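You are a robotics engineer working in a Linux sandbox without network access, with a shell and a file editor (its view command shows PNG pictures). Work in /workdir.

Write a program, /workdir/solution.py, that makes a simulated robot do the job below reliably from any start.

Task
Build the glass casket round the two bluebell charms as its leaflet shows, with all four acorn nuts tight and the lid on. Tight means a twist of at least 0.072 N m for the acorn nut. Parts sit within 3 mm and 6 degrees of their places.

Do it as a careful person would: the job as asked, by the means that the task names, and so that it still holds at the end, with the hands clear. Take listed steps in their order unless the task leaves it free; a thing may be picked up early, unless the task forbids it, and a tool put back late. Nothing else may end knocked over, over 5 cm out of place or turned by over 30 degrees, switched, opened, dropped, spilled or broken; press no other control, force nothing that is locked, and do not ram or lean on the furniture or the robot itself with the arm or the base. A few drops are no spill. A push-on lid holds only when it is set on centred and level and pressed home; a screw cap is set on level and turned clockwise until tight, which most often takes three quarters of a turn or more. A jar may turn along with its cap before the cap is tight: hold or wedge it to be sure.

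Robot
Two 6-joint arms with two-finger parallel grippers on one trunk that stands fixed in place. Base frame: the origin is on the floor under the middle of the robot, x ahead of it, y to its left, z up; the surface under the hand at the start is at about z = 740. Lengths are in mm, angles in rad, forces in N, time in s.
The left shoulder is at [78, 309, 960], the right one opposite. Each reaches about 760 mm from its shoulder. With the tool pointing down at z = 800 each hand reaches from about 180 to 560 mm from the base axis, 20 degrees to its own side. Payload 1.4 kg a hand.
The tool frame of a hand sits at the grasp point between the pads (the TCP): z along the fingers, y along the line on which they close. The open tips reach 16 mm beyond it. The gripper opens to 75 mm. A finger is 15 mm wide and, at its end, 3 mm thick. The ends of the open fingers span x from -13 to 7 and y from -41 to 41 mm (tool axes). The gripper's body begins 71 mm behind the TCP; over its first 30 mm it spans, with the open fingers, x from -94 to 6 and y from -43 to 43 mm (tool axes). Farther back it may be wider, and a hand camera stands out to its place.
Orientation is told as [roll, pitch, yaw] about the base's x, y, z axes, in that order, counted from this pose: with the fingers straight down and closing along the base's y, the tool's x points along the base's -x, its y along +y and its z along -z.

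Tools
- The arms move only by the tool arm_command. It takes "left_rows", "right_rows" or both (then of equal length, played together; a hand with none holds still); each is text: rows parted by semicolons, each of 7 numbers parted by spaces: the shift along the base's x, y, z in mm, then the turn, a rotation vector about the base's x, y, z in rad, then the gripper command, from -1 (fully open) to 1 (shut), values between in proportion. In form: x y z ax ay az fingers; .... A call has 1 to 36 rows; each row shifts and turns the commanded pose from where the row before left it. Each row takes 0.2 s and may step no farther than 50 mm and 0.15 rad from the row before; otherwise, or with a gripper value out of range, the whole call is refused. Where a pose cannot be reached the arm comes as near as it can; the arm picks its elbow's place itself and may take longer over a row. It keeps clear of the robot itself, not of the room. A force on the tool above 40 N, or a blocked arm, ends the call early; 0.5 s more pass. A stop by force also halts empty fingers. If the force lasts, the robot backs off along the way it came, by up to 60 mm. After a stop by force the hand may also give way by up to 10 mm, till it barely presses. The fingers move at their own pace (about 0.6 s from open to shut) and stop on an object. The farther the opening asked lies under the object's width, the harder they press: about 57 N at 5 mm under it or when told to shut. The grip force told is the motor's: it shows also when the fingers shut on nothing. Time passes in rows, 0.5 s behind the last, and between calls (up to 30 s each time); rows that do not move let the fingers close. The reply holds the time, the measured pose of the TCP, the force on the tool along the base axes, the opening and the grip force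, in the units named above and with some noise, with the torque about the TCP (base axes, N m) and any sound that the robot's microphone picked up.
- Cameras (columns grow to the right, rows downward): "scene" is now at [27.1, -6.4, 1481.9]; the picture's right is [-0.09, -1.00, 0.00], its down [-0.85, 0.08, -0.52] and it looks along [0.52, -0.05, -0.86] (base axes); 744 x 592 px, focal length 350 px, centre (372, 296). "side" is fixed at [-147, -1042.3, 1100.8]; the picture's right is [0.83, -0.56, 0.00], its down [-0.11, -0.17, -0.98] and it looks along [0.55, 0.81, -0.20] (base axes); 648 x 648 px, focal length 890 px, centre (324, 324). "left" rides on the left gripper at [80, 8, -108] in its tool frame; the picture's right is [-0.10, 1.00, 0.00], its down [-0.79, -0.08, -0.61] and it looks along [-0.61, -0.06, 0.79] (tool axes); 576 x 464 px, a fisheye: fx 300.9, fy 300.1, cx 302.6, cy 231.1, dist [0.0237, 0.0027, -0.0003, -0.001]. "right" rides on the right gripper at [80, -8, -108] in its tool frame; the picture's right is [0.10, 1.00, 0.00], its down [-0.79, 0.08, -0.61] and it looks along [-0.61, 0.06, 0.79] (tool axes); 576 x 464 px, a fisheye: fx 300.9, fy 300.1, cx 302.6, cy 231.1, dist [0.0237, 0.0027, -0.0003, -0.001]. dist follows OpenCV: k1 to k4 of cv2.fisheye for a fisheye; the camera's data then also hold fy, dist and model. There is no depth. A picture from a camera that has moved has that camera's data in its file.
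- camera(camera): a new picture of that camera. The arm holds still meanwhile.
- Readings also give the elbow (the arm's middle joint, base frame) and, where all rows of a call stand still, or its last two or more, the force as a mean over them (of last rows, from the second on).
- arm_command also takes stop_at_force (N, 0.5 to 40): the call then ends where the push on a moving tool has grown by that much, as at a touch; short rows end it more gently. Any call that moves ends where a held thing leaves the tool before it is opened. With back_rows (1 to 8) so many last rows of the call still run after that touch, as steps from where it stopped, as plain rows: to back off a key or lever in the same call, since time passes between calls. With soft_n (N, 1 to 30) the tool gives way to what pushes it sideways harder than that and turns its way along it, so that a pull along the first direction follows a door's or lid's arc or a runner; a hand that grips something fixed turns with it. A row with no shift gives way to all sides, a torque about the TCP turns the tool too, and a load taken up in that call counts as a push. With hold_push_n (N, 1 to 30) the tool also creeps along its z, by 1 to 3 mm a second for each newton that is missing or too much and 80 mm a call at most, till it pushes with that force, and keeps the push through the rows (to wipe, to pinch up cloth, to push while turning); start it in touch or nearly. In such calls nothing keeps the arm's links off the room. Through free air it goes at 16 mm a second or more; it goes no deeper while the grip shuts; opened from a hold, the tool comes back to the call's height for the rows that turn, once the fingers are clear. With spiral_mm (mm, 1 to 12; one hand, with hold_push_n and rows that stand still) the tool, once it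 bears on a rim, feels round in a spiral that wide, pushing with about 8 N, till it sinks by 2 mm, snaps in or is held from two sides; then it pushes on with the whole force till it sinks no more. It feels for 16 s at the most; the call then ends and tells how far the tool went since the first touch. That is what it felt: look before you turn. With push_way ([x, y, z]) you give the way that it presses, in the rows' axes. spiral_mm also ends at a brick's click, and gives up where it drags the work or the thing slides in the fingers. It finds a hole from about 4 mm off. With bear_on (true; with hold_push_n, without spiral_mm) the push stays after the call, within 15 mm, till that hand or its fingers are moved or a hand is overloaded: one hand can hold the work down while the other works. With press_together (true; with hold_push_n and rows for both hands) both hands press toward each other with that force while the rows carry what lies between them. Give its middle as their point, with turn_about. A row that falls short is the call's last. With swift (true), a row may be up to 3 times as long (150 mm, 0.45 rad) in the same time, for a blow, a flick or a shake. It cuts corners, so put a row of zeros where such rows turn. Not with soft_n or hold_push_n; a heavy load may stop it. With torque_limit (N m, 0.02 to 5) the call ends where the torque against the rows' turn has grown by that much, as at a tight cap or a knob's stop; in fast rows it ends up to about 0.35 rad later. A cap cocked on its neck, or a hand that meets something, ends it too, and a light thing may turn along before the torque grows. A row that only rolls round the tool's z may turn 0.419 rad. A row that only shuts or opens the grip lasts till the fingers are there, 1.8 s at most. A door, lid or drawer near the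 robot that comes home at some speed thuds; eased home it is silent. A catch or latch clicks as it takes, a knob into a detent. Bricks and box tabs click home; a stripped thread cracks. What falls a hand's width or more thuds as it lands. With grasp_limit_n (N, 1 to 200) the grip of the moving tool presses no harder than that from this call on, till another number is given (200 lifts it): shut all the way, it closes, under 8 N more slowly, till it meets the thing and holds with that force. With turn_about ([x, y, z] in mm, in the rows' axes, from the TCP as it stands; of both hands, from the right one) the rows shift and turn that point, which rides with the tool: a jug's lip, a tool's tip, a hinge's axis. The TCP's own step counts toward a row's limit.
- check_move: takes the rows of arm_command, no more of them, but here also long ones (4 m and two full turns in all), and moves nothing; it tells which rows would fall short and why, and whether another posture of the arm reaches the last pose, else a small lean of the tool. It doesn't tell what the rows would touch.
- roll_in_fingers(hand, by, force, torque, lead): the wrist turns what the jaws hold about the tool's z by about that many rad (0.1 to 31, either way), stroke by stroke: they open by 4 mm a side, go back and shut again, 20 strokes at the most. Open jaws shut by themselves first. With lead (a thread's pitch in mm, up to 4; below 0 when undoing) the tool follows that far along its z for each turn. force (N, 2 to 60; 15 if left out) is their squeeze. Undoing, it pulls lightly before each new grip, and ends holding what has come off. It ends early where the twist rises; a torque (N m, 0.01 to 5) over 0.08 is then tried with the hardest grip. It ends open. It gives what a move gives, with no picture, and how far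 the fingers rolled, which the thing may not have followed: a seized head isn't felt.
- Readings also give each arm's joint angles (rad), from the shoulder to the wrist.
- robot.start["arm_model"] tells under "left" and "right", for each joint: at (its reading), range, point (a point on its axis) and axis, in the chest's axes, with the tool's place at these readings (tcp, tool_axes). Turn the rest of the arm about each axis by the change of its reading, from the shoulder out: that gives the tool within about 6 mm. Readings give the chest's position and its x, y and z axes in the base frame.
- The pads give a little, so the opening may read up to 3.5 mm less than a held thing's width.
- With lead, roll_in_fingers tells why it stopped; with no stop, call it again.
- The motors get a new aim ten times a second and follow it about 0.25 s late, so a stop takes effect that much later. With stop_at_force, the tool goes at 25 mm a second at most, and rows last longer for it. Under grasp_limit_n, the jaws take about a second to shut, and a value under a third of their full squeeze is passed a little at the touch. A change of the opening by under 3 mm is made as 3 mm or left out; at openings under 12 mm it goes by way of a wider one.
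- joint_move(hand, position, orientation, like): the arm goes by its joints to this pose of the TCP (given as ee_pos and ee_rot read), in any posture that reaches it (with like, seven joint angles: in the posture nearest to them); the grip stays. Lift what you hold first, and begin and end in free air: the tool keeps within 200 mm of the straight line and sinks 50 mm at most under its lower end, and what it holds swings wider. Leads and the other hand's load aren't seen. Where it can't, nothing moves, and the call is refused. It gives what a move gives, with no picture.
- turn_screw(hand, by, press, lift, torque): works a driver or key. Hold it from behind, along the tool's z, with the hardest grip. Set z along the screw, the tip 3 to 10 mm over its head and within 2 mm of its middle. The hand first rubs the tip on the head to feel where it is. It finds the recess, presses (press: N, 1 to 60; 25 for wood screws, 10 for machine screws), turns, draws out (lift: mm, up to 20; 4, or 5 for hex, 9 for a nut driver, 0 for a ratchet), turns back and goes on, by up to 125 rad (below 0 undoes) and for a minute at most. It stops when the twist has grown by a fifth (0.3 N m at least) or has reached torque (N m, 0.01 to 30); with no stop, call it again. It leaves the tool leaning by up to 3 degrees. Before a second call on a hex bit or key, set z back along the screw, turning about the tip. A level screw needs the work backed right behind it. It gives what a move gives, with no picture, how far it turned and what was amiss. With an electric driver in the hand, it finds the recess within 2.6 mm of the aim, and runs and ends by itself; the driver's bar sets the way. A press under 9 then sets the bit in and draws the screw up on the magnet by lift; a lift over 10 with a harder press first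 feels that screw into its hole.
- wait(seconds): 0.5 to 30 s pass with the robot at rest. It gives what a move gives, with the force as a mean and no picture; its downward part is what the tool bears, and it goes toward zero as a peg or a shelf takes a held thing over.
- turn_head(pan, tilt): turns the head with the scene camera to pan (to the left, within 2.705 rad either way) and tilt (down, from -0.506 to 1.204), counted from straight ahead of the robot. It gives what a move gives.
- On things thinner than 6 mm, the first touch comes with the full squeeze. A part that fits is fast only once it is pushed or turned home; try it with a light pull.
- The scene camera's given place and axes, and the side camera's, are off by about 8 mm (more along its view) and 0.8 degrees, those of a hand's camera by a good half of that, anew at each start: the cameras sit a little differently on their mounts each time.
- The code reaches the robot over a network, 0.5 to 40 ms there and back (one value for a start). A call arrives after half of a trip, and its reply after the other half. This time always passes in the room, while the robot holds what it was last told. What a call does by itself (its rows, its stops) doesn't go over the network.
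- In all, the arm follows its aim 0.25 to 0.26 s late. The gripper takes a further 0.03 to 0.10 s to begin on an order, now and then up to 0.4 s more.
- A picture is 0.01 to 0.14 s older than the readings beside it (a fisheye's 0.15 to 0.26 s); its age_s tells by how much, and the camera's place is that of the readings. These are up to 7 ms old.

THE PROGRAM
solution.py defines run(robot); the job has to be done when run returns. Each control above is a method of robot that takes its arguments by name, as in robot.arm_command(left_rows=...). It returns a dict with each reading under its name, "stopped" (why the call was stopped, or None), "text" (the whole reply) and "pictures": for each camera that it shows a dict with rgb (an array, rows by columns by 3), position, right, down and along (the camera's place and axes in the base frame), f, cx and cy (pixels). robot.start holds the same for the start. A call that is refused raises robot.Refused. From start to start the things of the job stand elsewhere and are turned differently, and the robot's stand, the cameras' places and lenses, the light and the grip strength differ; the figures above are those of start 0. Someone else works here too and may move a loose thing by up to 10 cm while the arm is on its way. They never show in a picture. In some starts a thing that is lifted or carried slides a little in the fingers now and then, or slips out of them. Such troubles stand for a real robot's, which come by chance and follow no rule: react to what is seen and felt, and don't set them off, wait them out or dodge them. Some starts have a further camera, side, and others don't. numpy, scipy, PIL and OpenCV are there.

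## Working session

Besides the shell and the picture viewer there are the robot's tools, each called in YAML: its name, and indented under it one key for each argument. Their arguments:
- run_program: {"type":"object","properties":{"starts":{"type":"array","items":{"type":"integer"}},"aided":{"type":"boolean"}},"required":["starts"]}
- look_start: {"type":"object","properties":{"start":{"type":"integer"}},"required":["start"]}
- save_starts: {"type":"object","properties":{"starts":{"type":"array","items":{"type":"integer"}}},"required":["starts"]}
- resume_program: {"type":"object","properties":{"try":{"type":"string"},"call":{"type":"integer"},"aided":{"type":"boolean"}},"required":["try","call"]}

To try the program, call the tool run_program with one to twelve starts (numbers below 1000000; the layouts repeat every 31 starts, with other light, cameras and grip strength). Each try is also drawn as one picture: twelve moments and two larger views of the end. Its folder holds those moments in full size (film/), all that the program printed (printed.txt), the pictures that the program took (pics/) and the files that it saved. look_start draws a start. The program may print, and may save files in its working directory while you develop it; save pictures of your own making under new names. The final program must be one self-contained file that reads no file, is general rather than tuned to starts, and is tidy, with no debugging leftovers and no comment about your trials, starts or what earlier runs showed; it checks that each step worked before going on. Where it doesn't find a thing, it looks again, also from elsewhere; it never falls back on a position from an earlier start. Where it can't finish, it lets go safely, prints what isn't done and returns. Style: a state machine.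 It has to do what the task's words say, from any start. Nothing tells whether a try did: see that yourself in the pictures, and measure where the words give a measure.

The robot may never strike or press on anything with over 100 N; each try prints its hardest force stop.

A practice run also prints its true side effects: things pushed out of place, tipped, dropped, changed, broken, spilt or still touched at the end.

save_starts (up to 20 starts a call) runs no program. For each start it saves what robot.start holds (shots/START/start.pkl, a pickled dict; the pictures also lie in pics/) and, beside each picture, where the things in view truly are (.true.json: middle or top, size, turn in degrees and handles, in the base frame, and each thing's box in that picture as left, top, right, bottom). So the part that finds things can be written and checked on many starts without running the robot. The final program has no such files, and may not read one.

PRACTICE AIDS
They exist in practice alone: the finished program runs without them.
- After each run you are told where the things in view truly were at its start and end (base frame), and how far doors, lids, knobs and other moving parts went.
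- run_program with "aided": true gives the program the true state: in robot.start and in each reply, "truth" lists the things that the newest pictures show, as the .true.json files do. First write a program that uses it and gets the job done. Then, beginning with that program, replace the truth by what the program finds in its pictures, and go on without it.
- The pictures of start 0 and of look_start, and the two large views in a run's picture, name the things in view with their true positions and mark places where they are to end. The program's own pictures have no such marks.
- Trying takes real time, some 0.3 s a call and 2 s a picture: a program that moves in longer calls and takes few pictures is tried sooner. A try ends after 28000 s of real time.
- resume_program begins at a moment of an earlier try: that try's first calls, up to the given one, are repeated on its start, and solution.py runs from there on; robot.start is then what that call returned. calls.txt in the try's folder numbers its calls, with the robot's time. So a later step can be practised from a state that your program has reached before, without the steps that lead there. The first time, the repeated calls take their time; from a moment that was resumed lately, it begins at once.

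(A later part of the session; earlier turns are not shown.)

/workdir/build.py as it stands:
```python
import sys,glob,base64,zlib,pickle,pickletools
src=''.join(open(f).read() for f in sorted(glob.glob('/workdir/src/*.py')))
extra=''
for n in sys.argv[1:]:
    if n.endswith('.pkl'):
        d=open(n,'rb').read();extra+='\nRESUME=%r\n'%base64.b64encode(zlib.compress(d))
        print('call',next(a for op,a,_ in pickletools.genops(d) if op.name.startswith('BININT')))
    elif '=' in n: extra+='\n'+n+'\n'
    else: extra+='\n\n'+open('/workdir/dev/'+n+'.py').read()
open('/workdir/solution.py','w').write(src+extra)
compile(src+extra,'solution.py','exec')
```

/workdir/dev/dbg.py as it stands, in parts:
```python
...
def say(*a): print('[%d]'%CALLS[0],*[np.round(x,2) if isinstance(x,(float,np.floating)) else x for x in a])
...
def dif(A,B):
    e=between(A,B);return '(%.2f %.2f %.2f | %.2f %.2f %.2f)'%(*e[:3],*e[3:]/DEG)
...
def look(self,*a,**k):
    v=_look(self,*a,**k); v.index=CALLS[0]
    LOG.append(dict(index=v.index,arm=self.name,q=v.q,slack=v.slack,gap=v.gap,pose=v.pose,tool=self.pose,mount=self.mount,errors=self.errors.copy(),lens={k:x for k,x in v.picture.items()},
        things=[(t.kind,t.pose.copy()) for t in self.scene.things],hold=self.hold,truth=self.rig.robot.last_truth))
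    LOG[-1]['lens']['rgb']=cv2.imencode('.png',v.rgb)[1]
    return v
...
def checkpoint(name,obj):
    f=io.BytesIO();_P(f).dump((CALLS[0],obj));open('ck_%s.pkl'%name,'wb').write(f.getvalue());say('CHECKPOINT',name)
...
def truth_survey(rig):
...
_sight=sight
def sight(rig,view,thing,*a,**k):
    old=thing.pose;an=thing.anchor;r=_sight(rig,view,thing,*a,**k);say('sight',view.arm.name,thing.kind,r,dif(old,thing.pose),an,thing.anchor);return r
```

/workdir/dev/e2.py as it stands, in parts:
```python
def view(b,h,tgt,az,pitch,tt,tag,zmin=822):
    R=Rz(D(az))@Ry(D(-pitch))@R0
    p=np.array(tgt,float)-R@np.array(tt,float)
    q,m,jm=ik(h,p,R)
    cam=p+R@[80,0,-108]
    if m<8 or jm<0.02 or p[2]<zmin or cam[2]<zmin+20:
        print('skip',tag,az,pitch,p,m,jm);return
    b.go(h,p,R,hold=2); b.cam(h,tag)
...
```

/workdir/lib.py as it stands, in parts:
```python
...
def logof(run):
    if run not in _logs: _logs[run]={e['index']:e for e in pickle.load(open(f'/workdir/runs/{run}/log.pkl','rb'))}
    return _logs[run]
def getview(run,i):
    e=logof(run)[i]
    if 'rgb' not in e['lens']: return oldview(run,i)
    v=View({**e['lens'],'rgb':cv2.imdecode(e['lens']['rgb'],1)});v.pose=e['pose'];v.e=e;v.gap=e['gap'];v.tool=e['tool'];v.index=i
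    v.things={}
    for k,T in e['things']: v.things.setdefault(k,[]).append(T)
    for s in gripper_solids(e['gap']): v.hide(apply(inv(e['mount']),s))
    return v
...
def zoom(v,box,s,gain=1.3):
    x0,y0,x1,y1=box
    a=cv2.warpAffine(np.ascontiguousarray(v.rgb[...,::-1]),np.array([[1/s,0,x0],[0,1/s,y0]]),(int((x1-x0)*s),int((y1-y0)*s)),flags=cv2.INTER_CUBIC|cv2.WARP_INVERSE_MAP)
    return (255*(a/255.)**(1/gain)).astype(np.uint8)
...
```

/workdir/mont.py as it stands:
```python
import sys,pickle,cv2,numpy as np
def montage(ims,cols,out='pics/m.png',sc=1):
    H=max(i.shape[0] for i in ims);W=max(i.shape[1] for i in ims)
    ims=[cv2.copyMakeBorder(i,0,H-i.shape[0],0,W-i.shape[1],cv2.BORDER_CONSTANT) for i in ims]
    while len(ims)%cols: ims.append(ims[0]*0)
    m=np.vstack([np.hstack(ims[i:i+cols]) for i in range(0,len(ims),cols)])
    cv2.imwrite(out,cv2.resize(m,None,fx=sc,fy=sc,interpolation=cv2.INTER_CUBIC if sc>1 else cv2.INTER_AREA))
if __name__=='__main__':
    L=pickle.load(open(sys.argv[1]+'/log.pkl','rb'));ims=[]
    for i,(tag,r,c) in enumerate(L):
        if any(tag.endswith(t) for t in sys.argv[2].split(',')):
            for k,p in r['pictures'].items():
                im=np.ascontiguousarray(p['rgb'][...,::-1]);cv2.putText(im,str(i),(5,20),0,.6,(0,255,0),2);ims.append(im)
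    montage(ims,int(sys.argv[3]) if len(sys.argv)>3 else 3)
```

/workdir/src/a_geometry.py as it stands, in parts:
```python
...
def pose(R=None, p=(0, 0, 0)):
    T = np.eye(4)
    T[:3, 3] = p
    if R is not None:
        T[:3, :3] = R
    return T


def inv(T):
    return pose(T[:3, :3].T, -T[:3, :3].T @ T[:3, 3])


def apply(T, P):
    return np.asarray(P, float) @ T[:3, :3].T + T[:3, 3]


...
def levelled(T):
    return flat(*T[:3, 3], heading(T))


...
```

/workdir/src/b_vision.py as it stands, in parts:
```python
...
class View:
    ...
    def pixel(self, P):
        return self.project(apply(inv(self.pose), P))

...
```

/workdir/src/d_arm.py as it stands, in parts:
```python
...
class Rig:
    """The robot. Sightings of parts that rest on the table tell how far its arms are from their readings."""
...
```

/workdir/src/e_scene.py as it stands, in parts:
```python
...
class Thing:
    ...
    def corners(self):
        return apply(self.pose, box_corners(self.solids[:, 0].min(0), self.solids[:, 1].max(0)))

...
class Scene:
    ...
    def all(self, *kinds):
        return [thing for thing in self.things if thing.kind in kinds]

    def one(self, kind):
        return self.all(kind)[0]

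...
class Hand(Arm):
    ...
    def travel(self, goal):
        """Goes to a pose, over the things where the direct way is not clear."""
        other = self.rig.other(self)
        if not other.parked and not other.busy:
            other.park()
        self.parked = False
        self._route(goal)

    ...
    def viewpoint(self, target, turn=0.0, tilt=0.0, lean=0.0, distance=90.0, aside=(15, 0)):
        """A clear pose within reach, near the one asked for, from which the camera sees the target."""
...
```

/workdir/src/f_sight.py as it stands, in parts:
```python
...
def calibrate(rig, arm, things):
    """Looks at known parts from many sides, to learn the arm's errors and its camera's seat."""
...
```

run_program:
  starts: [31,32,33,34,35,36,37,38,39,40,41]
  aided: true

```text
start 31: the program ran to its end; ended at 9 s after 6 calls; force stops 0; side effects: none; picture: runs/015_start31/film.png
truly, at the start (base frame, mm): casket base middle [533.0, 13.0, 773.0], turned -116.0 degrees; velvet cushion middle [390.0, 52.0, 746.0], turned 155.0 degrees; bluebell charm middle [571.0, -310.0, 754.0], turned -86.0 degrees; bluebell charm middle [356.0, -260.0, 749.0], turned 58.0 degrees; long pane middle [608.0, 225.0, 771.0], turned -105.0 degrees; short pane middle [562.0, 237.0, 771.0], turned -105.0 degrees; long pane middle [516.0, 250.0, 771.0], turned -105.0 degrees; short pane middle [469.0, 263.0, 771.0], turned -105.0 degrees; casket rim middle [585.0, -155.0, 759.0], turned -90.0 degrees; casket lid middle [408.0, -147.0, 753.0], turned -18.0 degrees; acorn nut middle [617.0, -306.0, 755.0], turned 154.0 degrees; acorn nut middle [685.0, -240.0, 747.0], turned -150.0 degrees; acorn nut middle [642.0, -256.0, 747.0], turned -6.0 degrees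; acorn nut middle [515.0, -321.0, 755.0], turned 73.0 degrees; acorn board middle [506.0, -298.0, 744.0], turned -92.0 degrees; fluted bead middle [460.0, -395.0, 752.0], turned 0.0 degrees
truly, at the end (base frame, mm): casket base middle [533.0, 13.0, 773.0], turned -116.0 degrees; velvet cushion middle [390.0, 52.0, 746.0], turned 155.0 degrees; bluebell charm middle [571.0, -310.0, 754.0], turned -86.0 degrees; bluebell charm middle [356.0, -260.0, 749.0], turned 58.0 degrees; long pane middle [608.0, 225.0, 771.0], turned -105.0 degrees; short pane middle [562.0, 237.0, 771.0], turned -105.0 degrees; long pane middle [516.0, 250.0, 771.0], turned -105.0 degrees; short pane middle [469.0, 263.0, 771.0], turned -105.0 degrees; casket rim middle [585.0, -155.0, 759.0], turned -90.0 degrees; casket lid middle [408.0, -147.0, 753.0], turned -18.0 degrees; acorn nut middle [617.0, -306.0, 755.0], turned 154.0 degrees; acorn nut middle [685.0, -240.0, 747.0], turned -150.0 degrees; acorn nut middle [642.0, -256.0, 747.0], turned -6.0 degrees; acorn nut middle [515.0, -321.0, 755.0], turned 73.0 degrees; glass pearl middle [460.0, -495.0, 755.0], turned 0.0 degrees; faceted bead middle [460.0, -445.0, 758.0], turned 0.0 degrees
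[6] real time 5.66

start 32: the program ran to its end; ended at 10 s after 6 calls; force stops 0; side effects: none; picture: runs/015_start32/film.png
truly, at the start (base frame, mm): casket base middle [561.0, 133.0, 773.0], turned 59.0 degrees; velvet cushion middle [403.0, 164.0, 746.0], turned 27.0 degrees; bluebell charm middle [355.0, -48.0, 746.0], turned 84.0 degrees; bluebell charm middle [773.0, -202.0, 752.0], turned 159.0 degrees; long pane middle [611.0, 360.0, 771.0], turned -77.0 degrees; short pane middle [564.0, 349.0, 771.0], turned -77.0 degrees; long pane middle [517.0, 338.0, 771.0], turned -77.0 degrees; short pane middle [470.0, 327.0, 771.0], turned -77.0 degrees; casket rim middle [569.0, -56.0, 759.0], turned -96.0 degrees; casket lid middle [449.0, -59.0, 753.0], turned -92.0 degrees; acorn nut middle [344.0, -1.0, 747.0], turned 157.0 degrees; acorn nut middle [373.0, -114.0, 747.0], turned -128.0 degrees; acorn nut middle [368.0, 93.0, 747.0], turned -3.0 degrees; acorn nut middle [548.0, -251.0, 746.0], turned -130.0 degrees; fluted bead middle [460.0, -295.0, 752.0], turned 0.0 degrees; rim board middle [569.0, -56.0, 748.0], turned -96.0 degrees
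truly, at the end (base frame, mm): casket base middle [561.0, 133.0, 773.0], turned 59.0 degrees; velvet cushion middle [403.0, 164.0, 746.0], turned 27.0 degrees; bluebell charm middle [355.0, -48.0, 746.0], turned 84.0 degrees; bluebell charm middle [773.0, -202.0, 752.0], turned 159.0 degrees; long pane middle [611.0, 360.0, 771.0], turned -77.0 degrees; short pane middle [564.0, 349.0, 771.0], turned -77.0 degrees; long pane middle [517.0, 338.0, 771.0], turned -77.0 degrees; short pane middle [470.0, 327.0, 771.0], turned -77.0 degrees; casket rim middle [569.0, -56.0, 759.0], turned -96.0 degrees; casket lid middle [449.0, -59.0, 753.0], turned -92.0 degrees; acorn nut middle [344.0, -1.0, 747.0], turned 157.0 degrees; acorn nut middle [373.0, -114.0, 747.0], turned -128.0 degrees; acorn nut middle [368.0, 93.0, 747.0], turned -3.0 degrees; acorn nut middle [548.0, -251.0, 746.0], turned -130.0 degrees; glass pearl middle [460.0, -395.0, 755.0], turned 0.0 degrees; faceted bead middle [460.0, -345.0, 758.0], turned 0.0 degrees
[6] real time 6.37

start 33: the program ran to its end; ended at 11 s after 6 calls; force stops 0; side effects: none; picture: runs/015_start33/film.png
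truly, at the start (base frame, mm): casket base middle [510.0, 88.0, 773.0], turned -86.0 degrees; velvet cushion middle [332.0, 110.0, 746.0], turned -12.0 degrees; bluebell charm middle [694.0, -154.0, 746.0], turned 85.0 degrees; bluebell charm middle [312.0, -345.0, 746.0], turned 17.0 degrees; long pane middle [476.0, 239.0, 771.0], turned -98.0 degrees; short pane middle [428.0, 246.0, 771.0], turned -98.0 degrees; long pane middle [381.0, 252.0, 771.0], turned -98.0 degrees; short pane middle [333.0, 259.0, 771.0], turned -98.0 degrees; casket rim middle [532.0, -113.0, 759.0], turned -94.0 degrees; casket lid middle [391.0, -118.0, 753.0], turned -102.0 degrees; acorn nut middle [280.0, -231.0, 747.0], turned 2.0 degrees; acorn nut middle [387.0, 3.0, 747.0], turned -66.0 degrees; acorn nut middle [312.0, -151.0, 747.0], turned -139.0 degrees; acorn nut middle [362.0, 44.0, 747.0], turned 177.0 degrees; pane board middle [404.0, 249.0, 750.0], turned -98.0 degrees; acorn board middle [460.0, -245.0, 744.0], turned -90.0 degrees
truly, at the end (base frame, mm): casket base middle [510.0, 88.0, 773.0], turned -86.0 degrees; velvet cushion middle [332.0, 110.0, 746.0], turned -12.0 degrees; bluebell charm middle [694.0, -154.0, 746.0], turned 85.0 degrees; bluebell charm middle [312.0, -345.0, 746.0], turned 17.0 degrees; long pane middle [476.0, 239.0, 771.0], turned -98.0 degrees; short pane middle [428.0, 246.0, 771.0], turned -98.0 degrees; long pane middle [381.0, 252.0, 771.0], turned -98.0 degrees; short pane middle [333.0, 259.0, 771.0], turned -98.0 degrees; casket rim middle [532.0, -113.0, 759.0], turned -94.0 degrees; casket lid middle [391.0, -118.0, 753.0], turned -102.0 degrees; acorn nut middle [280.0, -231.0, 747.0], turned 2.0 degrees; acorn nut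 middle [387.0, 3.0, 747.0], turned -66.0 degrees; acorn nut middle [312.0, -151.0, 747.0], turned -139.0 degrees; acorn nut middle [362.0, 44.0, 747.0], turned 177.0 degrees; glass pearl middle [410.0, -445.0, 755.0], turned 0.0 degrees; faceted bead middle [410.0, -395.0, 758.0], turned 0.0 degrees
[6] real time 6.66

start 34: the program ran to its end; ended at 9 s after 6 calls; force stops 0; side effects: none; picture: runs/015_start34/film.png
truly, at the start (base frame, mm): casket base middle [569.0, 60.0, 773.0], turned 93.0 degrees; velvet cushion middle [460.0, 72.0, 746.0], turned 80.0 degrees; bluebell charm middle [715.0, -251.0, 746.0], turned 82.0 degrees; bluebell charm middle [660.0, -382.0, 746.0], turned 86.0 degrees; long pane middle [509.0, 225.0, 771.0], turned -100.0 degrees; short pane middle [462.0, 233.0, 771.0], turned -100.0 degrees; long pane middle [414.0, 241.0, 771.0], turned -100.0 degrees; short pane middle [367.0, 249.0, 771.0], turned -100.0 degrees; casket rim middle [586.0, -115.0, 759.0], turned -81.0 degrees; casket lid middle [398.0, -65.0, 753.0], turned 165.0 degrees; acorn nut middle [422.0, -248.0, 754.0], turned 59.0 degrees; acorn nut middle [353.0, -335.0, 747.0], turned 147.0 degrees; acorn nut middle [492.0, -306.0, 746.0], turned -142.0 degrees; acorn nut middle [530.0, -209.0, 749.0], turned 82.0 degrees; acorn board middle [514.0, -260.0, 744.0], turned -92.0 degrees; fluted bead middle [460.0, -395.0, 752.0], turned 0.0 degrees
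truly, at the end (base frame, mm): casket base middle [569.0, 60.0, 773.0], turned 93.0 degrees; velvet cushion middle [460.0, 72.0, 746.0], turned 80.0 degrees; bluebell charm middle [715.0, -251.0, 746.0], turned 82.0 degrees; bluebell charm middle [660.0, -382.0, 746.0], turned 86.0 degrees; long pane middle [509.0, 225.0, 771.0], turned -100.0 degrees; short pane middle [462.0, 233.0, 771.0], turned -100.0 degrees; long pane middle [414.0, 241.0, 771.0], turned -100.0 degrees; short pane middle [367.0, 249.0, 771.0], turned -100.0 degrees; casket rim middle [586.0, -115.0, 759.0], turned -81.0 degrees; casket lid middle [398.0, -65.0, 753.0], turned 165.0 degrees; acorn nut middle [422.0, -248.0, 754.0], turned 59.0 degrees; acorn nut middle [353.0, -335.0, 747.0], turned 147.0 degrees; acorn nut middle [492.0, -306.0, 746.0], turned -142.0 degrees; acorn nut middle [530.0, -209.0, 749.0], turned 82.0 degrees; glass pearl middle [460.0, -495.0, 755.0], turned 0.0 degrees; faceted bead middle [460.0, -445.0, 758.0], turned 0.0 degrees
[6] real time 5.85

start 35: the program ran to its end; ended at 10 s after 6 calls; force stops 0; side effects: none; picture: runs/015_start35/film.png
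truly, at the start (base frame, mm): casket base middle [598.0, 63.0, 773.0], turned 75.0 degrees; velvet cushion middle [402.0, 65.0, 746.0], turned -5.0 degrees; bluebell charm middle [572.0, -293.0, 754.0], turned 177.0 degrees; bluebell charm middle [539.0, -181.0, 746.0], turned -171.0 degrees; long pane middle [584.0, 233.0, 771.0], turned -96.0 degrees; short pane middle [536.0, 238.0, 771.0], turned -96.0 degrees; long pane middle [488.0, 243.0, 771.0], turned -96.0 degrees; short pane middle [440.0, 248.0, 771.0], turned -96.0 degrees; casket rim middle [637.0, -138.0, 759.0], turned -93.0 degrees; casket lid middle [429.0, -169.0, 753.0], turned 113.0 degrees; acorn nut middle [476.0, -39.0, 747.0], turned 80.0 degrees; acorn nut middle [492.0, 13.0, 747.0], turned 168.0 degrees; acorn nut middle [383.0, -331.0, 747.0], turned -23.0 degrees; acorn nut middle [784.0, -171.0, 747.0], turned 112.0 degrees; fluted bead middle [510.0, -395.0, 752.0], turned 0.0 degrees; pane board middle [512.0, 241.0, 750.0], turned -96.0 degrees
truly, at the end (base frame, mm): casket base middle [598.0, 63.0, 773.0], turned 75.0 degrees; velvet cushion middle [402.0, 65.0, 746.0], turned -5.0 degrees; bluebell charm middle [572.0, -293.0, 754.0], turned 177.0 degrees; bluebell charm middle [539.0, -181.0, 746.0], turned -171.0 degrees; long pane middle [584.0, 233.0, 771.0], turned -96.0 degrees; short pane middle [536.0, 238.0, 771.0], turned -96.0 degrees; long pane middle [488.0, 243.0, 771.0], turned -96.0 degrees; short pane middle [440.0, 248.0, 771.0], turned -96.0 degrees; casket rim middle [637.0, -138.0, 759.0], turned -93.0 degrees; casket lid middle [429.0, -169.0, 753.0], turned 113.0 degrees; acorn nut middle [476.0, -39.0, 747.0], turned 80.0 degrees; acorn nut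 middle [492.0, 13.0, 747.0], turned 168.0 degrees; acorn nut middle [383.0, -331.0, 747.0], turned -23.0 degrees; acorn nut middle [784.0, -171.0, 747.0], turned 112.0 degrees; glass pearl middle [510.0, -495.0, 755.0], turned 0.0 degrees; faceted bead middle [510.0, -445.0, 758.0], turned 0.0 degrees
[6] real time 6.33

start 36: the program ran to its end; ended at 9 s after 6 calls; force stops 0; side effects: none; picture: runs/015_start36/film.png
truly, at the start (base frame, mm): casket base middle [518.0, -110.0, 773.0], turned 74.0 degrees; velvet cushion middle [429.0, 38.0, 746.0], turned 167.0 degrees; bluebell charm middle [192.0, -229.0, 754.0], turned -46.0 degrees; bluebell charm middle [301.0, -411.0, 754.0], turned -113.0 degrees; long pane middle [694.0, 50.0, 771.0], turned -121.0 degrees; short pane middle [653.0, 74.0, 771.0], turned -121.0 degrees; long pane middle [611.0, 99.0, 771.0], turned -121.0 degrees; short pane middle [570.0, 123.0, 771.0], turned -121.0 degrees; casket rim middle [390.0, -267.0, 759.0], turned -133.0 degrees; casket lid middle [326.0, -156.0, 753.0], turned -132.0 degrees; acorn nut middle [402.0, -449.0, 747.0], turned 19.0 degrees; acorn nut middle [305.0, -47.0, 747.0], turned 100.0 degrees; acorn nut middle [517.0, -472.0, 747.0], turned 44.0 degrees; acorn nut middle [349.0, 1.0, 747.0], turned 81.0 degrees; acorn board middle [258.0, -343.0, 744.0], turned -137.0 degrees; rim board middle [390.0, -267.0, 748.0], turned -133.0 degrees
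truly, at the end (base frame, mm): casket base middle [518.0, -110.0, 773.0], turned 74.0 degrees; velvet cushion middle [429.0, 38.0, 746.0], turned 167.0 degrees; bluebell charm middle [192.0, -229.0, 754.0], turned -46.0 degrees; bluebell charm middle [301.0, -411.0, 754.0], turned -113.0 degrees; long pane middle [694.0, 50.0, 771.0], turned -121.0 degrees; short pane middle [653.0, 74.0, 771.0], turned -121.0 degrees; long pane middle [611.0, 99.0, 771.0], turned -121.0 degrees; short pane middle [570.0, 123.0, 771.0], turned -121.0 degrees; casket rim middle [390.0, -267.0, 759.0], turned -133.0 degrees; casket lid middle [326.0, -156.0, 753.0], turned -132.0 degrees; acorn nut middle [402.0, -449.0, 747.0], turned 19.0 degrees; acorn nut middle [305.0, -47.0, 747.0], turned 100.0 degrees; acorn nut middle [517.0, -472.0, 747.0], turned 44.0 degrees; acorn nut middle [349.0, 1.0, 747.0], turned 81.0 degrees; faceted bead middle [159.0, -506.0, 758.0], turned -45.0 degrees; fluted bead middle [194.0, -470.0, 752.0], turned -45.0 degrees
[6] real time 5.67

start 37: the program ran to its end; ended at 9 s after 6 calls; force stops 0; side effects: none; picture: runs/015_start37/film.png
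truly, at the start (base frame, mm): casket base middle [554.0, 144.0, 773.0], turned -174.0 degrees; velvet cushion middle [392.0, 207.0, 746.0], turned 50.0 degrees; bluebell charm middle [359.0, -230.0, 746.0], turned 4.0 degrees; bluebell charm middle [481.0, -31.0, 746.0], turned 15.0 degrees; long pane middle [554.0, 419.0, 771.0], turned -71.0 degrees; short pane middle [509.0, 403.0, 771.0], turned -71.0 degrees; long pane middle [463.0, 387.0, 771.0], turned -71.0 degrees; short pane middle [418.0, 371.0, 771.0], turned -71.0 degrees; casket rim middle [590.0, 8.0, 759.0], turned -90.0 degrees; casket lid middle [367.0, 2.0, 753.0], turned -29.0 degrees; acorn nut middle [417.0, 88.0, 747.0], turned 129.0 degrees; acorn nut middle [347.0, 96.0, 747.0], turned 19.0 degrees; acorn nut middle [408.0, -176.0, 755.0], turned -4.0 degrees; acorn nut middle [726.0, -98.0, 747.0], turned -55.0 degrees; glass pearl middle [460.0, -345.0, 755.0], turned 0.0 degrees; faceted bead middle [460.0, -295.0, 758.0], turned 0.0 degrees
truly, at the end (base frame, mm): casket base middle [554.0, 144.0, 773.0], turned -174.0 degrees; velvet cushion middle [392.0, 207.0, 746.0], turned 50.0 degrees; bluebell charm middle [359.0, -230.0, 746.0], turned 4.0 degrees; bluebell charm middle [481.0, -31.0, 746.0], turned 15.0 degrees; long pane middle [554.0, 419.0, 771.0], turned -71.0 degrees; short pane middle [509.0, 403.0, 771.0], turned -71.0 degrees; long pane middle [463.0, 387.0, 771.0], turned -71.0 degrees; short pane middle [418.0, 371.0, 771.0], turned -71.0 degrees; casket rim middle [590.0, 8.0, 759.0], turned -90.0 degrees; casket lid middle [367.0, 2.0, 753.0], turned -29.0 degrees; acorn nut middle [417.0, 88.0, 747.0], turned 129.0 degrees; acorn nut middle [347.0,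 96.0, 747.0], turned 19.0 degrees; acorn nut middle [408.0, -176.0, 755.0], turned -4.0 degrees; acorn nut middle [726.0, -98.0, 747.0], turned -55.0 degrees; pane board middle [486.0, 395.0, 750.0], turned -71.0 degrees; glass pearl middle [460.0, -345.0, 755.0], turned 0.0 degrees
[6] real time 6.4

start 38: the program ran to its end; ended at 9 s after 6 calls; force stops 0; side effects: none; picture: runs/015_start38/film.png
truly, at the start (base frame, mm): casket base middle [556.0, 195.0, 773.0], turned -2.0 degrees; velvet cushion middle [380.0, 198.0, 746.0], turned -60.0 degrees; bluebell charm middle [372.0, -183.0, 753.0], turned 78.0 degrees; bluebell charm middle [683.0, -122.0, 746.0], turned -160.0 degrees; long pane middle [566.0, 377.0, 771.0], turned -108.0 degrees; short pane middle [520.0, 392.0, 771.0], turned -108.0 degrees; long pane middle [475.0, 407.0, 771.0], turned -108.0 degrees; short pane middle [429.0, 422.0, 771.0], turned -108.0 degrees; casket rim middle [585.0, -5.0, 759.0], turned -90.0 degrees; casket lid middle [402.0, -10.0, 753.0], turned -163.0 degrees; acorn nut middle [344.0, 114.0, 747.0], turned 142.0 degrees; acorn nut middle [606.0, 106.0, 747.0], turned -17.0 degrees; acorn nut middle [537.0, -104.0, 755.0], turned -52.0 degrees; acorn nut middle [493.0, -28.0, 747.0], turned -153.0 degrees; glass pearl middle [460.0, -345.0, 755.0], turned 0.0 degrees; faceted bead middle [460.0, -295.0, 758.0], turned 0.0 degrees
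truly, at the end (base frame, mm): casket base middle [556.0, 195.0, 773.0], turned -2.0 degrees; velvet cushion middle [380.0, 198.0, 746.0], turned -60.0 degrees; bluebell charm middle [372.0, -183.0, 753.0], turned 78.0 degrees; bluebell charm middle [683.0, -122.0, 746.0], turned -160.0 degrees; long pane middle [566.0, 377.0, 771.0], turned -108.0 degrees; short pane middle [520.0, 392.0, 771.0], turned -108.0 degrees; long pane middle [475.0, 407.0, 771.0], turned -108.0 degrees; short pane middle [429.0, 422.0, 771.0], turned -108.0 degrees; casket rim middle [585.0, -5.0, 759.0], turned -90.0 degrees; casket lid middle [402.0, -10.0, 753.0], turned -163.0 degrees; acorn nut middle [344.0, 114.0, 747.0], turned 142.0 degrees; acorn nut middle [606.0, 106.0, 747.0], turned -17.0 degrees; acorn nut middle [537.0, -104.0, 755.0], turned -52.0 degrees; acorn nut middle [493.0, -28.0, 747.0], turned -153.0 degrees; glass pearl middle [460.0, -345.0, 755.0], turned 0.0 degrees; pane board middle [498.0, 400.0, 750.0], turned -108.0 degrees
[6] real time 5.57

start 39: the program ran to its end; ended at 10 s after 6 calls; force stops 0; side effects: none; picture: runs/015_start39/film.png
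truly, at the start (base frame, mm): casket base middle [528.0, 63.0, 773.0], turned -81.0 degrees; velvet cushion middle [405.0, 63.0, 746.0], turned 11.0 degrees; bluebell charm middle [640.0, -301.0, 754.0], turned -139.0 degrees; bluebell charm middle [350.0, -378.0, 746.0], turned -158.0 degrees; long pane middle [524.0, 243.0, 771.0], turned -86.0 degrees; short pane middle [476.0, 239.0, 771.0], turned -86.0 degrees; long pane middle [429.0, 236.0, 771.0], turned -86.0 degrees; short pane middle [381.0, 232.0, 771.0], turned -86.0 degrees; casket rim middle [585.0, -155.0, 759.0], turned -90.0 degrees; casket lid middle [459.0, -144.0, 753.0], turned 77.0 degrees; acorn nut middle [617.0, -33.0, 747.0], turned -16.0 degrees; acorn nut middle [344.0, -255.0, 747.0], turned 51.0 degrees; acorn nut middle [345.0, -317.0, 747.0], turned -167.0 degrees; acorn nut middle [707.0, -235.0, 747.0], turned 177.0 degrees; pane board middle [453.0, 238.0, 750.0], turned -86.0 degrees; fluted bead middle [460.0, -395.0, 752.0], turned 0.0 degrees
truly, at the end (base frame, mm): casket base middle [528.0, 63.0, 773.0], turned -81.0 degrees; velvet cushion middle [405.0, 63.0, 746.0], turned 11.0 degrees; bluebell charm middle [640.0, -301.0, 754.0], turned -139.0 degrees; bluebell charm middle [350.0, -378.0, 746.0], turned -158.0 degrees; long pane middle [524.0, 243.0, 771.0], turned -86.0 degrees; short pane middle [476.0, 239.0, 771.0], turned -86.0 degrees; long pane middle [429.0, 236.0, 771.0], turned -86.0 degrees; short pane middle [381.0, 232.0, 771.0], turned -86.0 degrees; casket rim middle [585.0, -155.0, 759.0], turned -90.0 degrees; casket lid middle [459.0, -144.0, 753.0], turned 77.0 degrees; acorn nut middle [617.0, -33.0, 747.0], turned -16.0 degrees; acorn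 nut middle [344.0, -255.0, 747.0], turned 51.0 degrees; acorn nut middle [345.0, -317.0, 747.0], turned -167.0 degrees; acorn nut middle [707.0, -235.0, 747.0], turned 177.0 degrees; glass pearl middle [460.0, -495.0, 755.0], turned 0.0 degrees; faceted bead middle [460.0, -445.0, 758.0], turned 0.0 degrees
[6] real time 6.68

start 40: the program ran to its end; ended at 11 s after 6 calls; force stops 0; side effects: none; picture: runs/015_start40/film.png
truly, at the start (base frame, mm): casket base middle [558.0, 67.0, 773.0], turned 80.0 degrees; velvet cushion middle [424.0, 95.0, 746.0], turned -136.0 degrees; bluebell charm middle [343.0, -212.0, 746.0], turned -74.0 degrees; bluebell charm middle [385.0, -291.0, 754.0], turned -174.0 degrees; long pane middle [522.0, 276.0, 771.0], turned -85.0 degrees; short pane middle [475.0, 272.0, 771.0], turned -85.0 degrees; long pane middle [427.0, 268.0, 771.0], turned -85.0 degrees; short pane middle [379.0, 264.0, 771.0], turned -85.0 degrees; casket rim middle [575.0, -120.0, 759.0], turned -93.0 degrees; casket lid middle [409.0, -49.0, 753.0], turned -99.0 degrees; acorn nut middle [327.0, -19.0, 747.0], turned 5.0 degrees; acorn nut middle [680.0, -196.0, 747.0], turned -27.0 degrees; acorn nut middle [531.0, -282.0, 755.0], turned 173.0 degrees; acorn nut middle [372.0, -161.0, 747.0], turned 164.0 degrees; acorn board middle [502.0, -255.0, 744.0], turned -89.0 degrees; pane board middle [451.0, 270.0, 750.0], turned -85.0 degrees
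truly, at the end (base frame, mm): casket base middle [558.0, 67.0, 773.0], turned 80.0 degrees; velvet cushion middle [424.0, 95.0, 746.0], turned -136.0 degrees; bluebell charm middle [343.0, -212.0, 746.0], turned -74.0 degrees; bluebell charm middle [385.0, -291.0, 754.0], turned -174.0 degrees; long pane middle [522.0, 276.0, 771.0], turned -85.0 degrees; short pane middle [475.0, 272.0, 771.0], turned -85.0 degrees; long pane middle [427.0, 268.0, 771.0], turned -85.0 degrees; short pane middle [379.0, 264.0, 771.0], turned -85.0 degrees; casket rim middle [575.0, -120.0, 759.0], turned -93.0 degrees; casket lid middle [409.0, -49.0, 753.0], turned -99.0 degrees; acorn nut middle [327.0, -19.0, 747.0], turned 5.0 degrees; acorn nut middle [680.0, -196.0, 747.0], turned -27.0 degrees; acorn nut middle [531.0, -282.0, 755.0], turned 173.0 degrees; acorn nut middle [372.0, -161.0, 747.0], turned 164.0 degrees; glass pearl middle [460.0, -445.0, 755.0], turned 0.0 degrees; faceted bead middle [460.0, -395.0, 758.0], turned 0.0 degrees
[6] real time 6.58

start 41: the program ran to its end; ended at 9 s after 6 calls; force stops 0; side effects: none; picture: runs/015_start41/film.png
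truly, at the start (base frame, mm): casket base middle [540.0, 98.0, 773.0], turned 154.0 degrees; velvet cushion middle [354.0, -28.0, 746.0], turned 97.0 degrees; bluebell charm middle [389.0, -338.0, 746.0], turned -98.0 degrees; bluebell charm middle [763.0, -210.0, 746.0], turned -137.0 degrees; long pane middle [561.0, 268.0, 771.0], turned -111.0 degrees; short pane middle [517.0, 285.0, 771.0], turned -111.0 degrees; long pane middle [472.0, 302.0, 771.0], turned -111.0 degrees; short pane middle [427.0, 320.0, 771.0], turned -111.0 degrees; casket rim middle [577.0, -115.0, 759.0], turned -85.0 degrees; casket lid middle [451.0, -50.0, 753.0], turned -94.0 degrees; acorn nut middle [320.0, -201.0, 747.0], turned -25.0 degrees; acorn nut middle [759.0, -273.0, 747.0], turned -25.0 degrees; acorn nut middle [449.0, -151.0, 747.0], turned -97.0 degrees; acorn nut middle [417.0, -255.0, 755.0], turned 83.0 degrees; glass pearl middle [460.0, -445.0, 755.0], turned 0.0 degrees; faceted bead middle [460.0, -395.0, 758.0], turned 0.0 degrees
truly, at the end (base frame, mm): casket base middle [540.0, 98.0, 773.0], turned 154.0 degrees; velvet cushion middle [354.0, -28.0, 746.0], turned 97.0 degrees; bluebell charm middle [389.0, -338.0, 746.0], turned -98.0 degrees; bluebell charm middle [763.0, -210.0, 746.0], turned -137.0 degrees; long pane middle [561.0, 268.0, 771.0], turned -111.0 degrees; short pane middle [517.0, 285.0, 771.0], turned -111.0 degrees; long pane middle [472.0, 302.0, 771.0], turned -111.0 degrees; short pane middle [427.0, 320.0, 771.0], turned -111.0 degrees; casket rim middle [577.0, -115.0, 759.0], turned -85.0 degrees; casket lid middle [451.0, -50.0, 753.0], turned -94.0 degrees; acorn nut middle [320.0, -201.0, 747.0], turned -25.0 degrees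; acorn nut middle [759.0, -273.0, 747.0], turned -25.0 degrees; acorn nut middle [449.0, -151.0, 747.0], turned -97.0 degrees; acorn nut middle [417.0, -255.0, 755.0], turned 83.0 degrees; glass pearl middle [460.0, -445.0, 755.0], turned 0.0 degrees; faceted bead middle [460.0, -395.0, 758.0], turned 0.0 degrees
[6] real time 5.54
```

```bash
cd /workdir; cat > dev/x6.py <<'E'
@guarded
def run(robot):
    rig=Rig(robot);truth_survey(rig);sc=rig.scene;a=rig.right
    old=[t.pose.copy() for t in sc.all('rim','lid')]
    calibrate(rig,a,sc.all('base','rim','lid'))
    M=levelled(sc.one('rim').pose)@inv(old[0])
    for t in sc.all('nut','charm','nut board','rim board'): t.pose=M@t.pose
    checkpoint('cal',rig)
    for t in sc.all('nut','charm'):
        c=t.corners().mean(0)
        for turn,tilt,d in((0,0,60),(-1.2,.2,60),(.9,.5,50)):
            try: a.travel(a.viewpoint(c,turn,tilt,0,d,(0,0)));a.look()
            except Trouble as e: say(e)
E
python3 - <<'E'
s=open('/workdir/dev/dbg.py').read()
s=s.replace("say('sight',view.arm.name,thing.kind,r,dif(old,thing.pose),an,thing.anchor);return r","\n    if not QUIET or not r: say('sight',view.arm.name,thing.kind,r,dif(old,thing.pose),an,thing.anchor)\n    return r\nQUIET=False").replace("r=_sight(rig,view,thing,*a,**k);\n","r=_sight(rig,view,thing,*a,**k)\n")
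open('/workdir/dev/dbg.py','w').write(s)
E
python3 build.py dbg x6 QUIET=True
```

```text
(no output)
```

run_program:
  starts: [31,38,13]
  aided: true

```text
start 31: the program ran to its end; ended at 103 s after 59 calls; force stops 0; side effects: none; picture: runs/016_start31/film.png
truly, at the start (base frame, mm): casket base middle [533.0, 13.0, 773.0], turned -116.0 degrees; velvet cushion middle [390.0, 52.0, 746.0], turned 155.0 degrees; bluebell charm middle [571.0, -310.0, 754.0], turned -86.0 degrees; bluebell charm middle [356.0, -260.0, 749.0], turned 58.0 degrees; long pane middle [608.0, 225.0, 771.0], turned -105.0 degrees; short pane middle [562.0, 237.0, 771.0], turned -105.0 degrees; long pane middle [516.0, 250.0, 771.0], turned -105.0 degrees; short pane middle [469.0, 263.0, 771.0], turned -105.0 degrees; casket rim middle [585.0, -155.0, 759.0], turned -90.0 degrees; casket lid middle [408.0, -147.0, 753.0], turned -18.0 degrees; acorn nut middle [617.0, -306.0, 755.0], turned 154.0 degrees; acorn nut middle [685.0, -240.0, 747.0], turned -150.0 degrees; acorn nut middle [642.0, -256.0, 747.0], turned -6.0 degrees; acorn nut middle [515.0, -321.0, 755.0], turned 73.0 degrees; acorn board middle [506.0, -298.0, 744.0], turned -92.0 degrees; fluted bead middle [460.0, -395.0, 752.0], turned 0.0 degrees
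truly, at the end (base frame, mm): casket base middle [533.0, 13.0, 773.0], turned -116.0 degrees; velvet cushion middle [390.0, 52.0, 746.0], turned 155.0 degrees; bluebell charm middle [571.0, -310.0, 754.0], turned -86.0 degrees; bluebell charm middle [356.0, -260.0, 749.0], turned 58.0 degrees; long pane middle [608.0, 225.0, 771.0], turned -105.0 degrees; short pane middle [562.0, 237.0, 771.0], turned -105.0 degrees; long pane middle [516.0, 250.0, 771.0], turned -105.0 degrees; short pane middle [469.0, 263.0, 771.0], turned -105.0 degrees; casket rim middle [585.0, -155.0, 759.0], turned -90.0 degrees; casket lid middle [408.0, -147.0, 753.0], turned -18.0 degrees; acorn nut middle [617.0, -306.0, 755.0], turned 154.0 degrees; acorn nut middle [685.0, -240.0, 747.0], turned -150.0 degrees; acorn nut middle [642.0, -256.0, 747.0], turned -6.0 degrees; acorn nut middle [515.0, -321.0, 755.0], turned 73.0 degrees; acorn board middle [506.0, -298.0, 744.0], turned -92.0 degrees; spare green bead middle [515.0, -395.0, 758.0], turned 0.0 degrees
[23] CHECKPOINT cal
[59] real time 75.27

start 38: the program ran to its end; ended at 106 s after 59 calls; force stops 0; side effects: none; picture: runs/016_start38/film.png
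truly, at the start (base frame, mm): casket base middle [556.0, 195.0, 773.0], turned -2.0 degrees; velvet cushion middle [380.0, 198.0, 746.0], turned -60.0 degrees; bluebell charm middle [372.0, -183.0, 753.0], turned 78.0 degrees; bluebell charm middle [683.0, -122.0, 746.0], turned -160.0 degrees; long pane middle [566.0, 377.0, 771.0], turned -108.0 degrees; short pane middle [520.0, 392.0, 771.0], turned -108.0 degrees; long pane middle [475.0, 407.0, 771.0], turned -108.0 degrees; short pane middle [429.0, 422.0, 771.0], turned -108.0 degrees; casket rim middle [585.0, -5.0, 759.0], turned -90.0 degrees; casket lid middle [402.0, -10.0, 753.0], turned -163.0 degrees; acorn nut middle [344.0, 114.0, 747.0], turned 142.0 degrees; acorn nut middle [606.0, 106.0, 747.0], turned -17.0 degrees; acorn nut middle [537.0, -104.0, 755.0], turned -52.0 degrees; acorn nut middle [493.0, -28.0, 747.0], turned -153.0 degrees; glass pearl middle [460.0, -345.0, 755.0], turned 0.0 degrees; faceted bead middle [460.0, -295.0, 758.0], turned 0.0 degrees
truly, at the end (base frame, mm): casket base middle [556.0, 195.0, 773.0], turned -2.0 degrees; velvet cushion middle [380.0, 198.0, 746.0], turned -60.0 degrees; bluebell charm middle [372.0, -183.0, 753.0], turned 78.0 degrees; bluebell charm middle [683.0, -122.0, 746.0], turned -160.0 degrees; long pane middle [566.0, 377.0, 771.0], turned -108.0 degrees; short pane middle [520.0, 392.0, 771.0], turned -108.0 degrees; long pane middle [475.0, 407.0, 771.0], turned -108.0 degrees; short pane middle [429.0, 422.0, 771.0], turned -108.0 degrees; casket rim middle [585.0, -5.0, 759.0], turned -90.0 degrees; casket lid middle [402.0, -10.0, 753.0], turned -163.0 degrees; acorn nut middle [344.0, 114.0, 747.0], turned 142.0 degrees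; acorn nut middle [606.0, 106.0, 747.0], turned -17.0 degrees; acorn nut middle [537.0, -104.0, 755.0], turned -52.0 degrees; acorn nut middle [493.0, -28.0, 747.0], turned -153.0 degrees; acorn board middle [509.0, -138.0, 744.0], turned -87.0 degrees; rim board middle [585.0, -5.0, 748.0], turned -90.0 degrees
[23] CHECKPOINT cal
[59] real time 76.33

start 13: the program ran to its end; ended at 115 s after 59 calls; force stops 0; side effects: none; picture: runs/016_start13/film.png
truly, at the start (base frame, mm): casket base middle [639.0, 39.0, 773.0], turned -91.0 degrees; velvet cushion middle [515.0, 82.0, 746.0], turned -53.0 degrees; bluebell charm middle [447.0, -189.0, 746.0], turned 3.0 degrees; bluebell charm middle [442.0, -317.0, 754.0], turned 144.0 degrees; long pane middle [610.0, 239.0, 771.0], turned -102.0 degrees; short pane middle [563.0, 249.0, 771.0], turned -102.0 degrees; long pane middle [516.0, 259.0, 771.0], turned -102.0 degrees; short pane middle [469.0, 269.0, 771.0], turned -102.0 degrees; casket rim middle [602.0, -145.0, 759.0], turned -76.0 degrees; casket lid middle [423.0, -80.0, 753.0], turned 128.0 degrees; acorn nut middle [443.0, -228.0, 749.0], turned 90.0 degrees; acorn nut middle [389.0, -248.0, 747.0], turned 115.0 degrees; acorn nut middle [619.0, -316.0, 755.0], turned -113.0 degrees; acorn nut middle [526.0, -303.0, 755.0], turned -68.0 degrees; acorn board middle [564.0, -282.0, 744.0], turned -90.0 degrees; fluted bead middle [510.0, -395.0, 752.0], turned 0.0 degrees
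truly, at the end (base frame, mm): casket base middle [639.0, 39.0, 773.0], turned -91.0 degrees; velvet cushion middle [515.0, 82.0, 746.0], turned -53.0 degrees; bluebell charm middle [447.0, -189.0, 746.0], turned 3.0 degrees; bluebell charm middle [442.0, -317.0, 754.0], turned 144.0 degrees; long pane middle [610.0, 239.0, 771.0], turned -102.0 degrees; short pane middle [563.0, 249.0, 771.0], turned -102.0 degrees; long pane middle [516.0, 259.0, 771.0], turned -102.0 degrees; short pane middle [469.0, 269.0, 771.0], turned -102.0 degrees; casket rim middle [602.0, -145.0, 759.0], turned -76.0 degrees; casket lid middle [423.0, -80.0, 753.0], turned 128.0 degrees; acorn nut middle [443.0, -228.0, 749.0], turned 90.0 degrees; acorn nut middle [389.0, -248.0, 747.0], turned 115.0 degrees; acorn nut middle [619.0, -316.0, 755.0], turned -113.0 degrees; acorn nut middle [526.0, -303.0, 755.0], turned -68.0 degrees; fluted bead middle [510.0, -395.0, 752.0], turned 0.0 degrees; acorn board middle [564.0, -282.0, 744.0], turned -90.0 degrees
[23] CHECKPOINT cal
[59] real time 80.61
```

```bash
cd /workdir; cat > t.py <<'E'
from lib import *
ims=[]
for R in('016_start31','016_start38','016_start13'):
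    L=[i for i in logof(R) if i>23]
    v=getview(R,L[0]);order=[(k,T) for k,T in v.e['things'] if k in('charm','nut')]
    for n,i in enumerate(L):
        v=getview(R,i);k,T=order[n//3];c=v.pixel(apply(T,(0,0,7)))
        if k=='charm':
            a=zoom(v,(c[0]-65,c[1]-65,c[0]+65,c[1]+65),2.0,1.2);cv2.putText(a,str(i),(5,20),0,.6,(0,0,255),2);ims.append(a)
montage(ims,6,'pics/m.png')
ims=[]
for R in('016_start31','016_start38','016_start13'):
    L=[i for i in logof(R) if i>23]
    v=getview(R,L[0]);order=[(k,T) for k,T in v.e['things'] if k in('charm','nut')]
    for n,i in enumerate(L):
        v=getview(R,i);k,T=order[n//3];c=v.pixel(apply(T,(0,0,9)))
        if k=='nut':
            a=zoom(v,(c[0]-30,c[1]-30,c[0]+30,c[1]+30),3,1.2);cv2.putText(a,str(i),(5,20),0,.6,(0,0,255),2);ims.append(a)
montage(ims,9,'pics/m2.png')
E
python3 t.py
```

```text
(no output)
```

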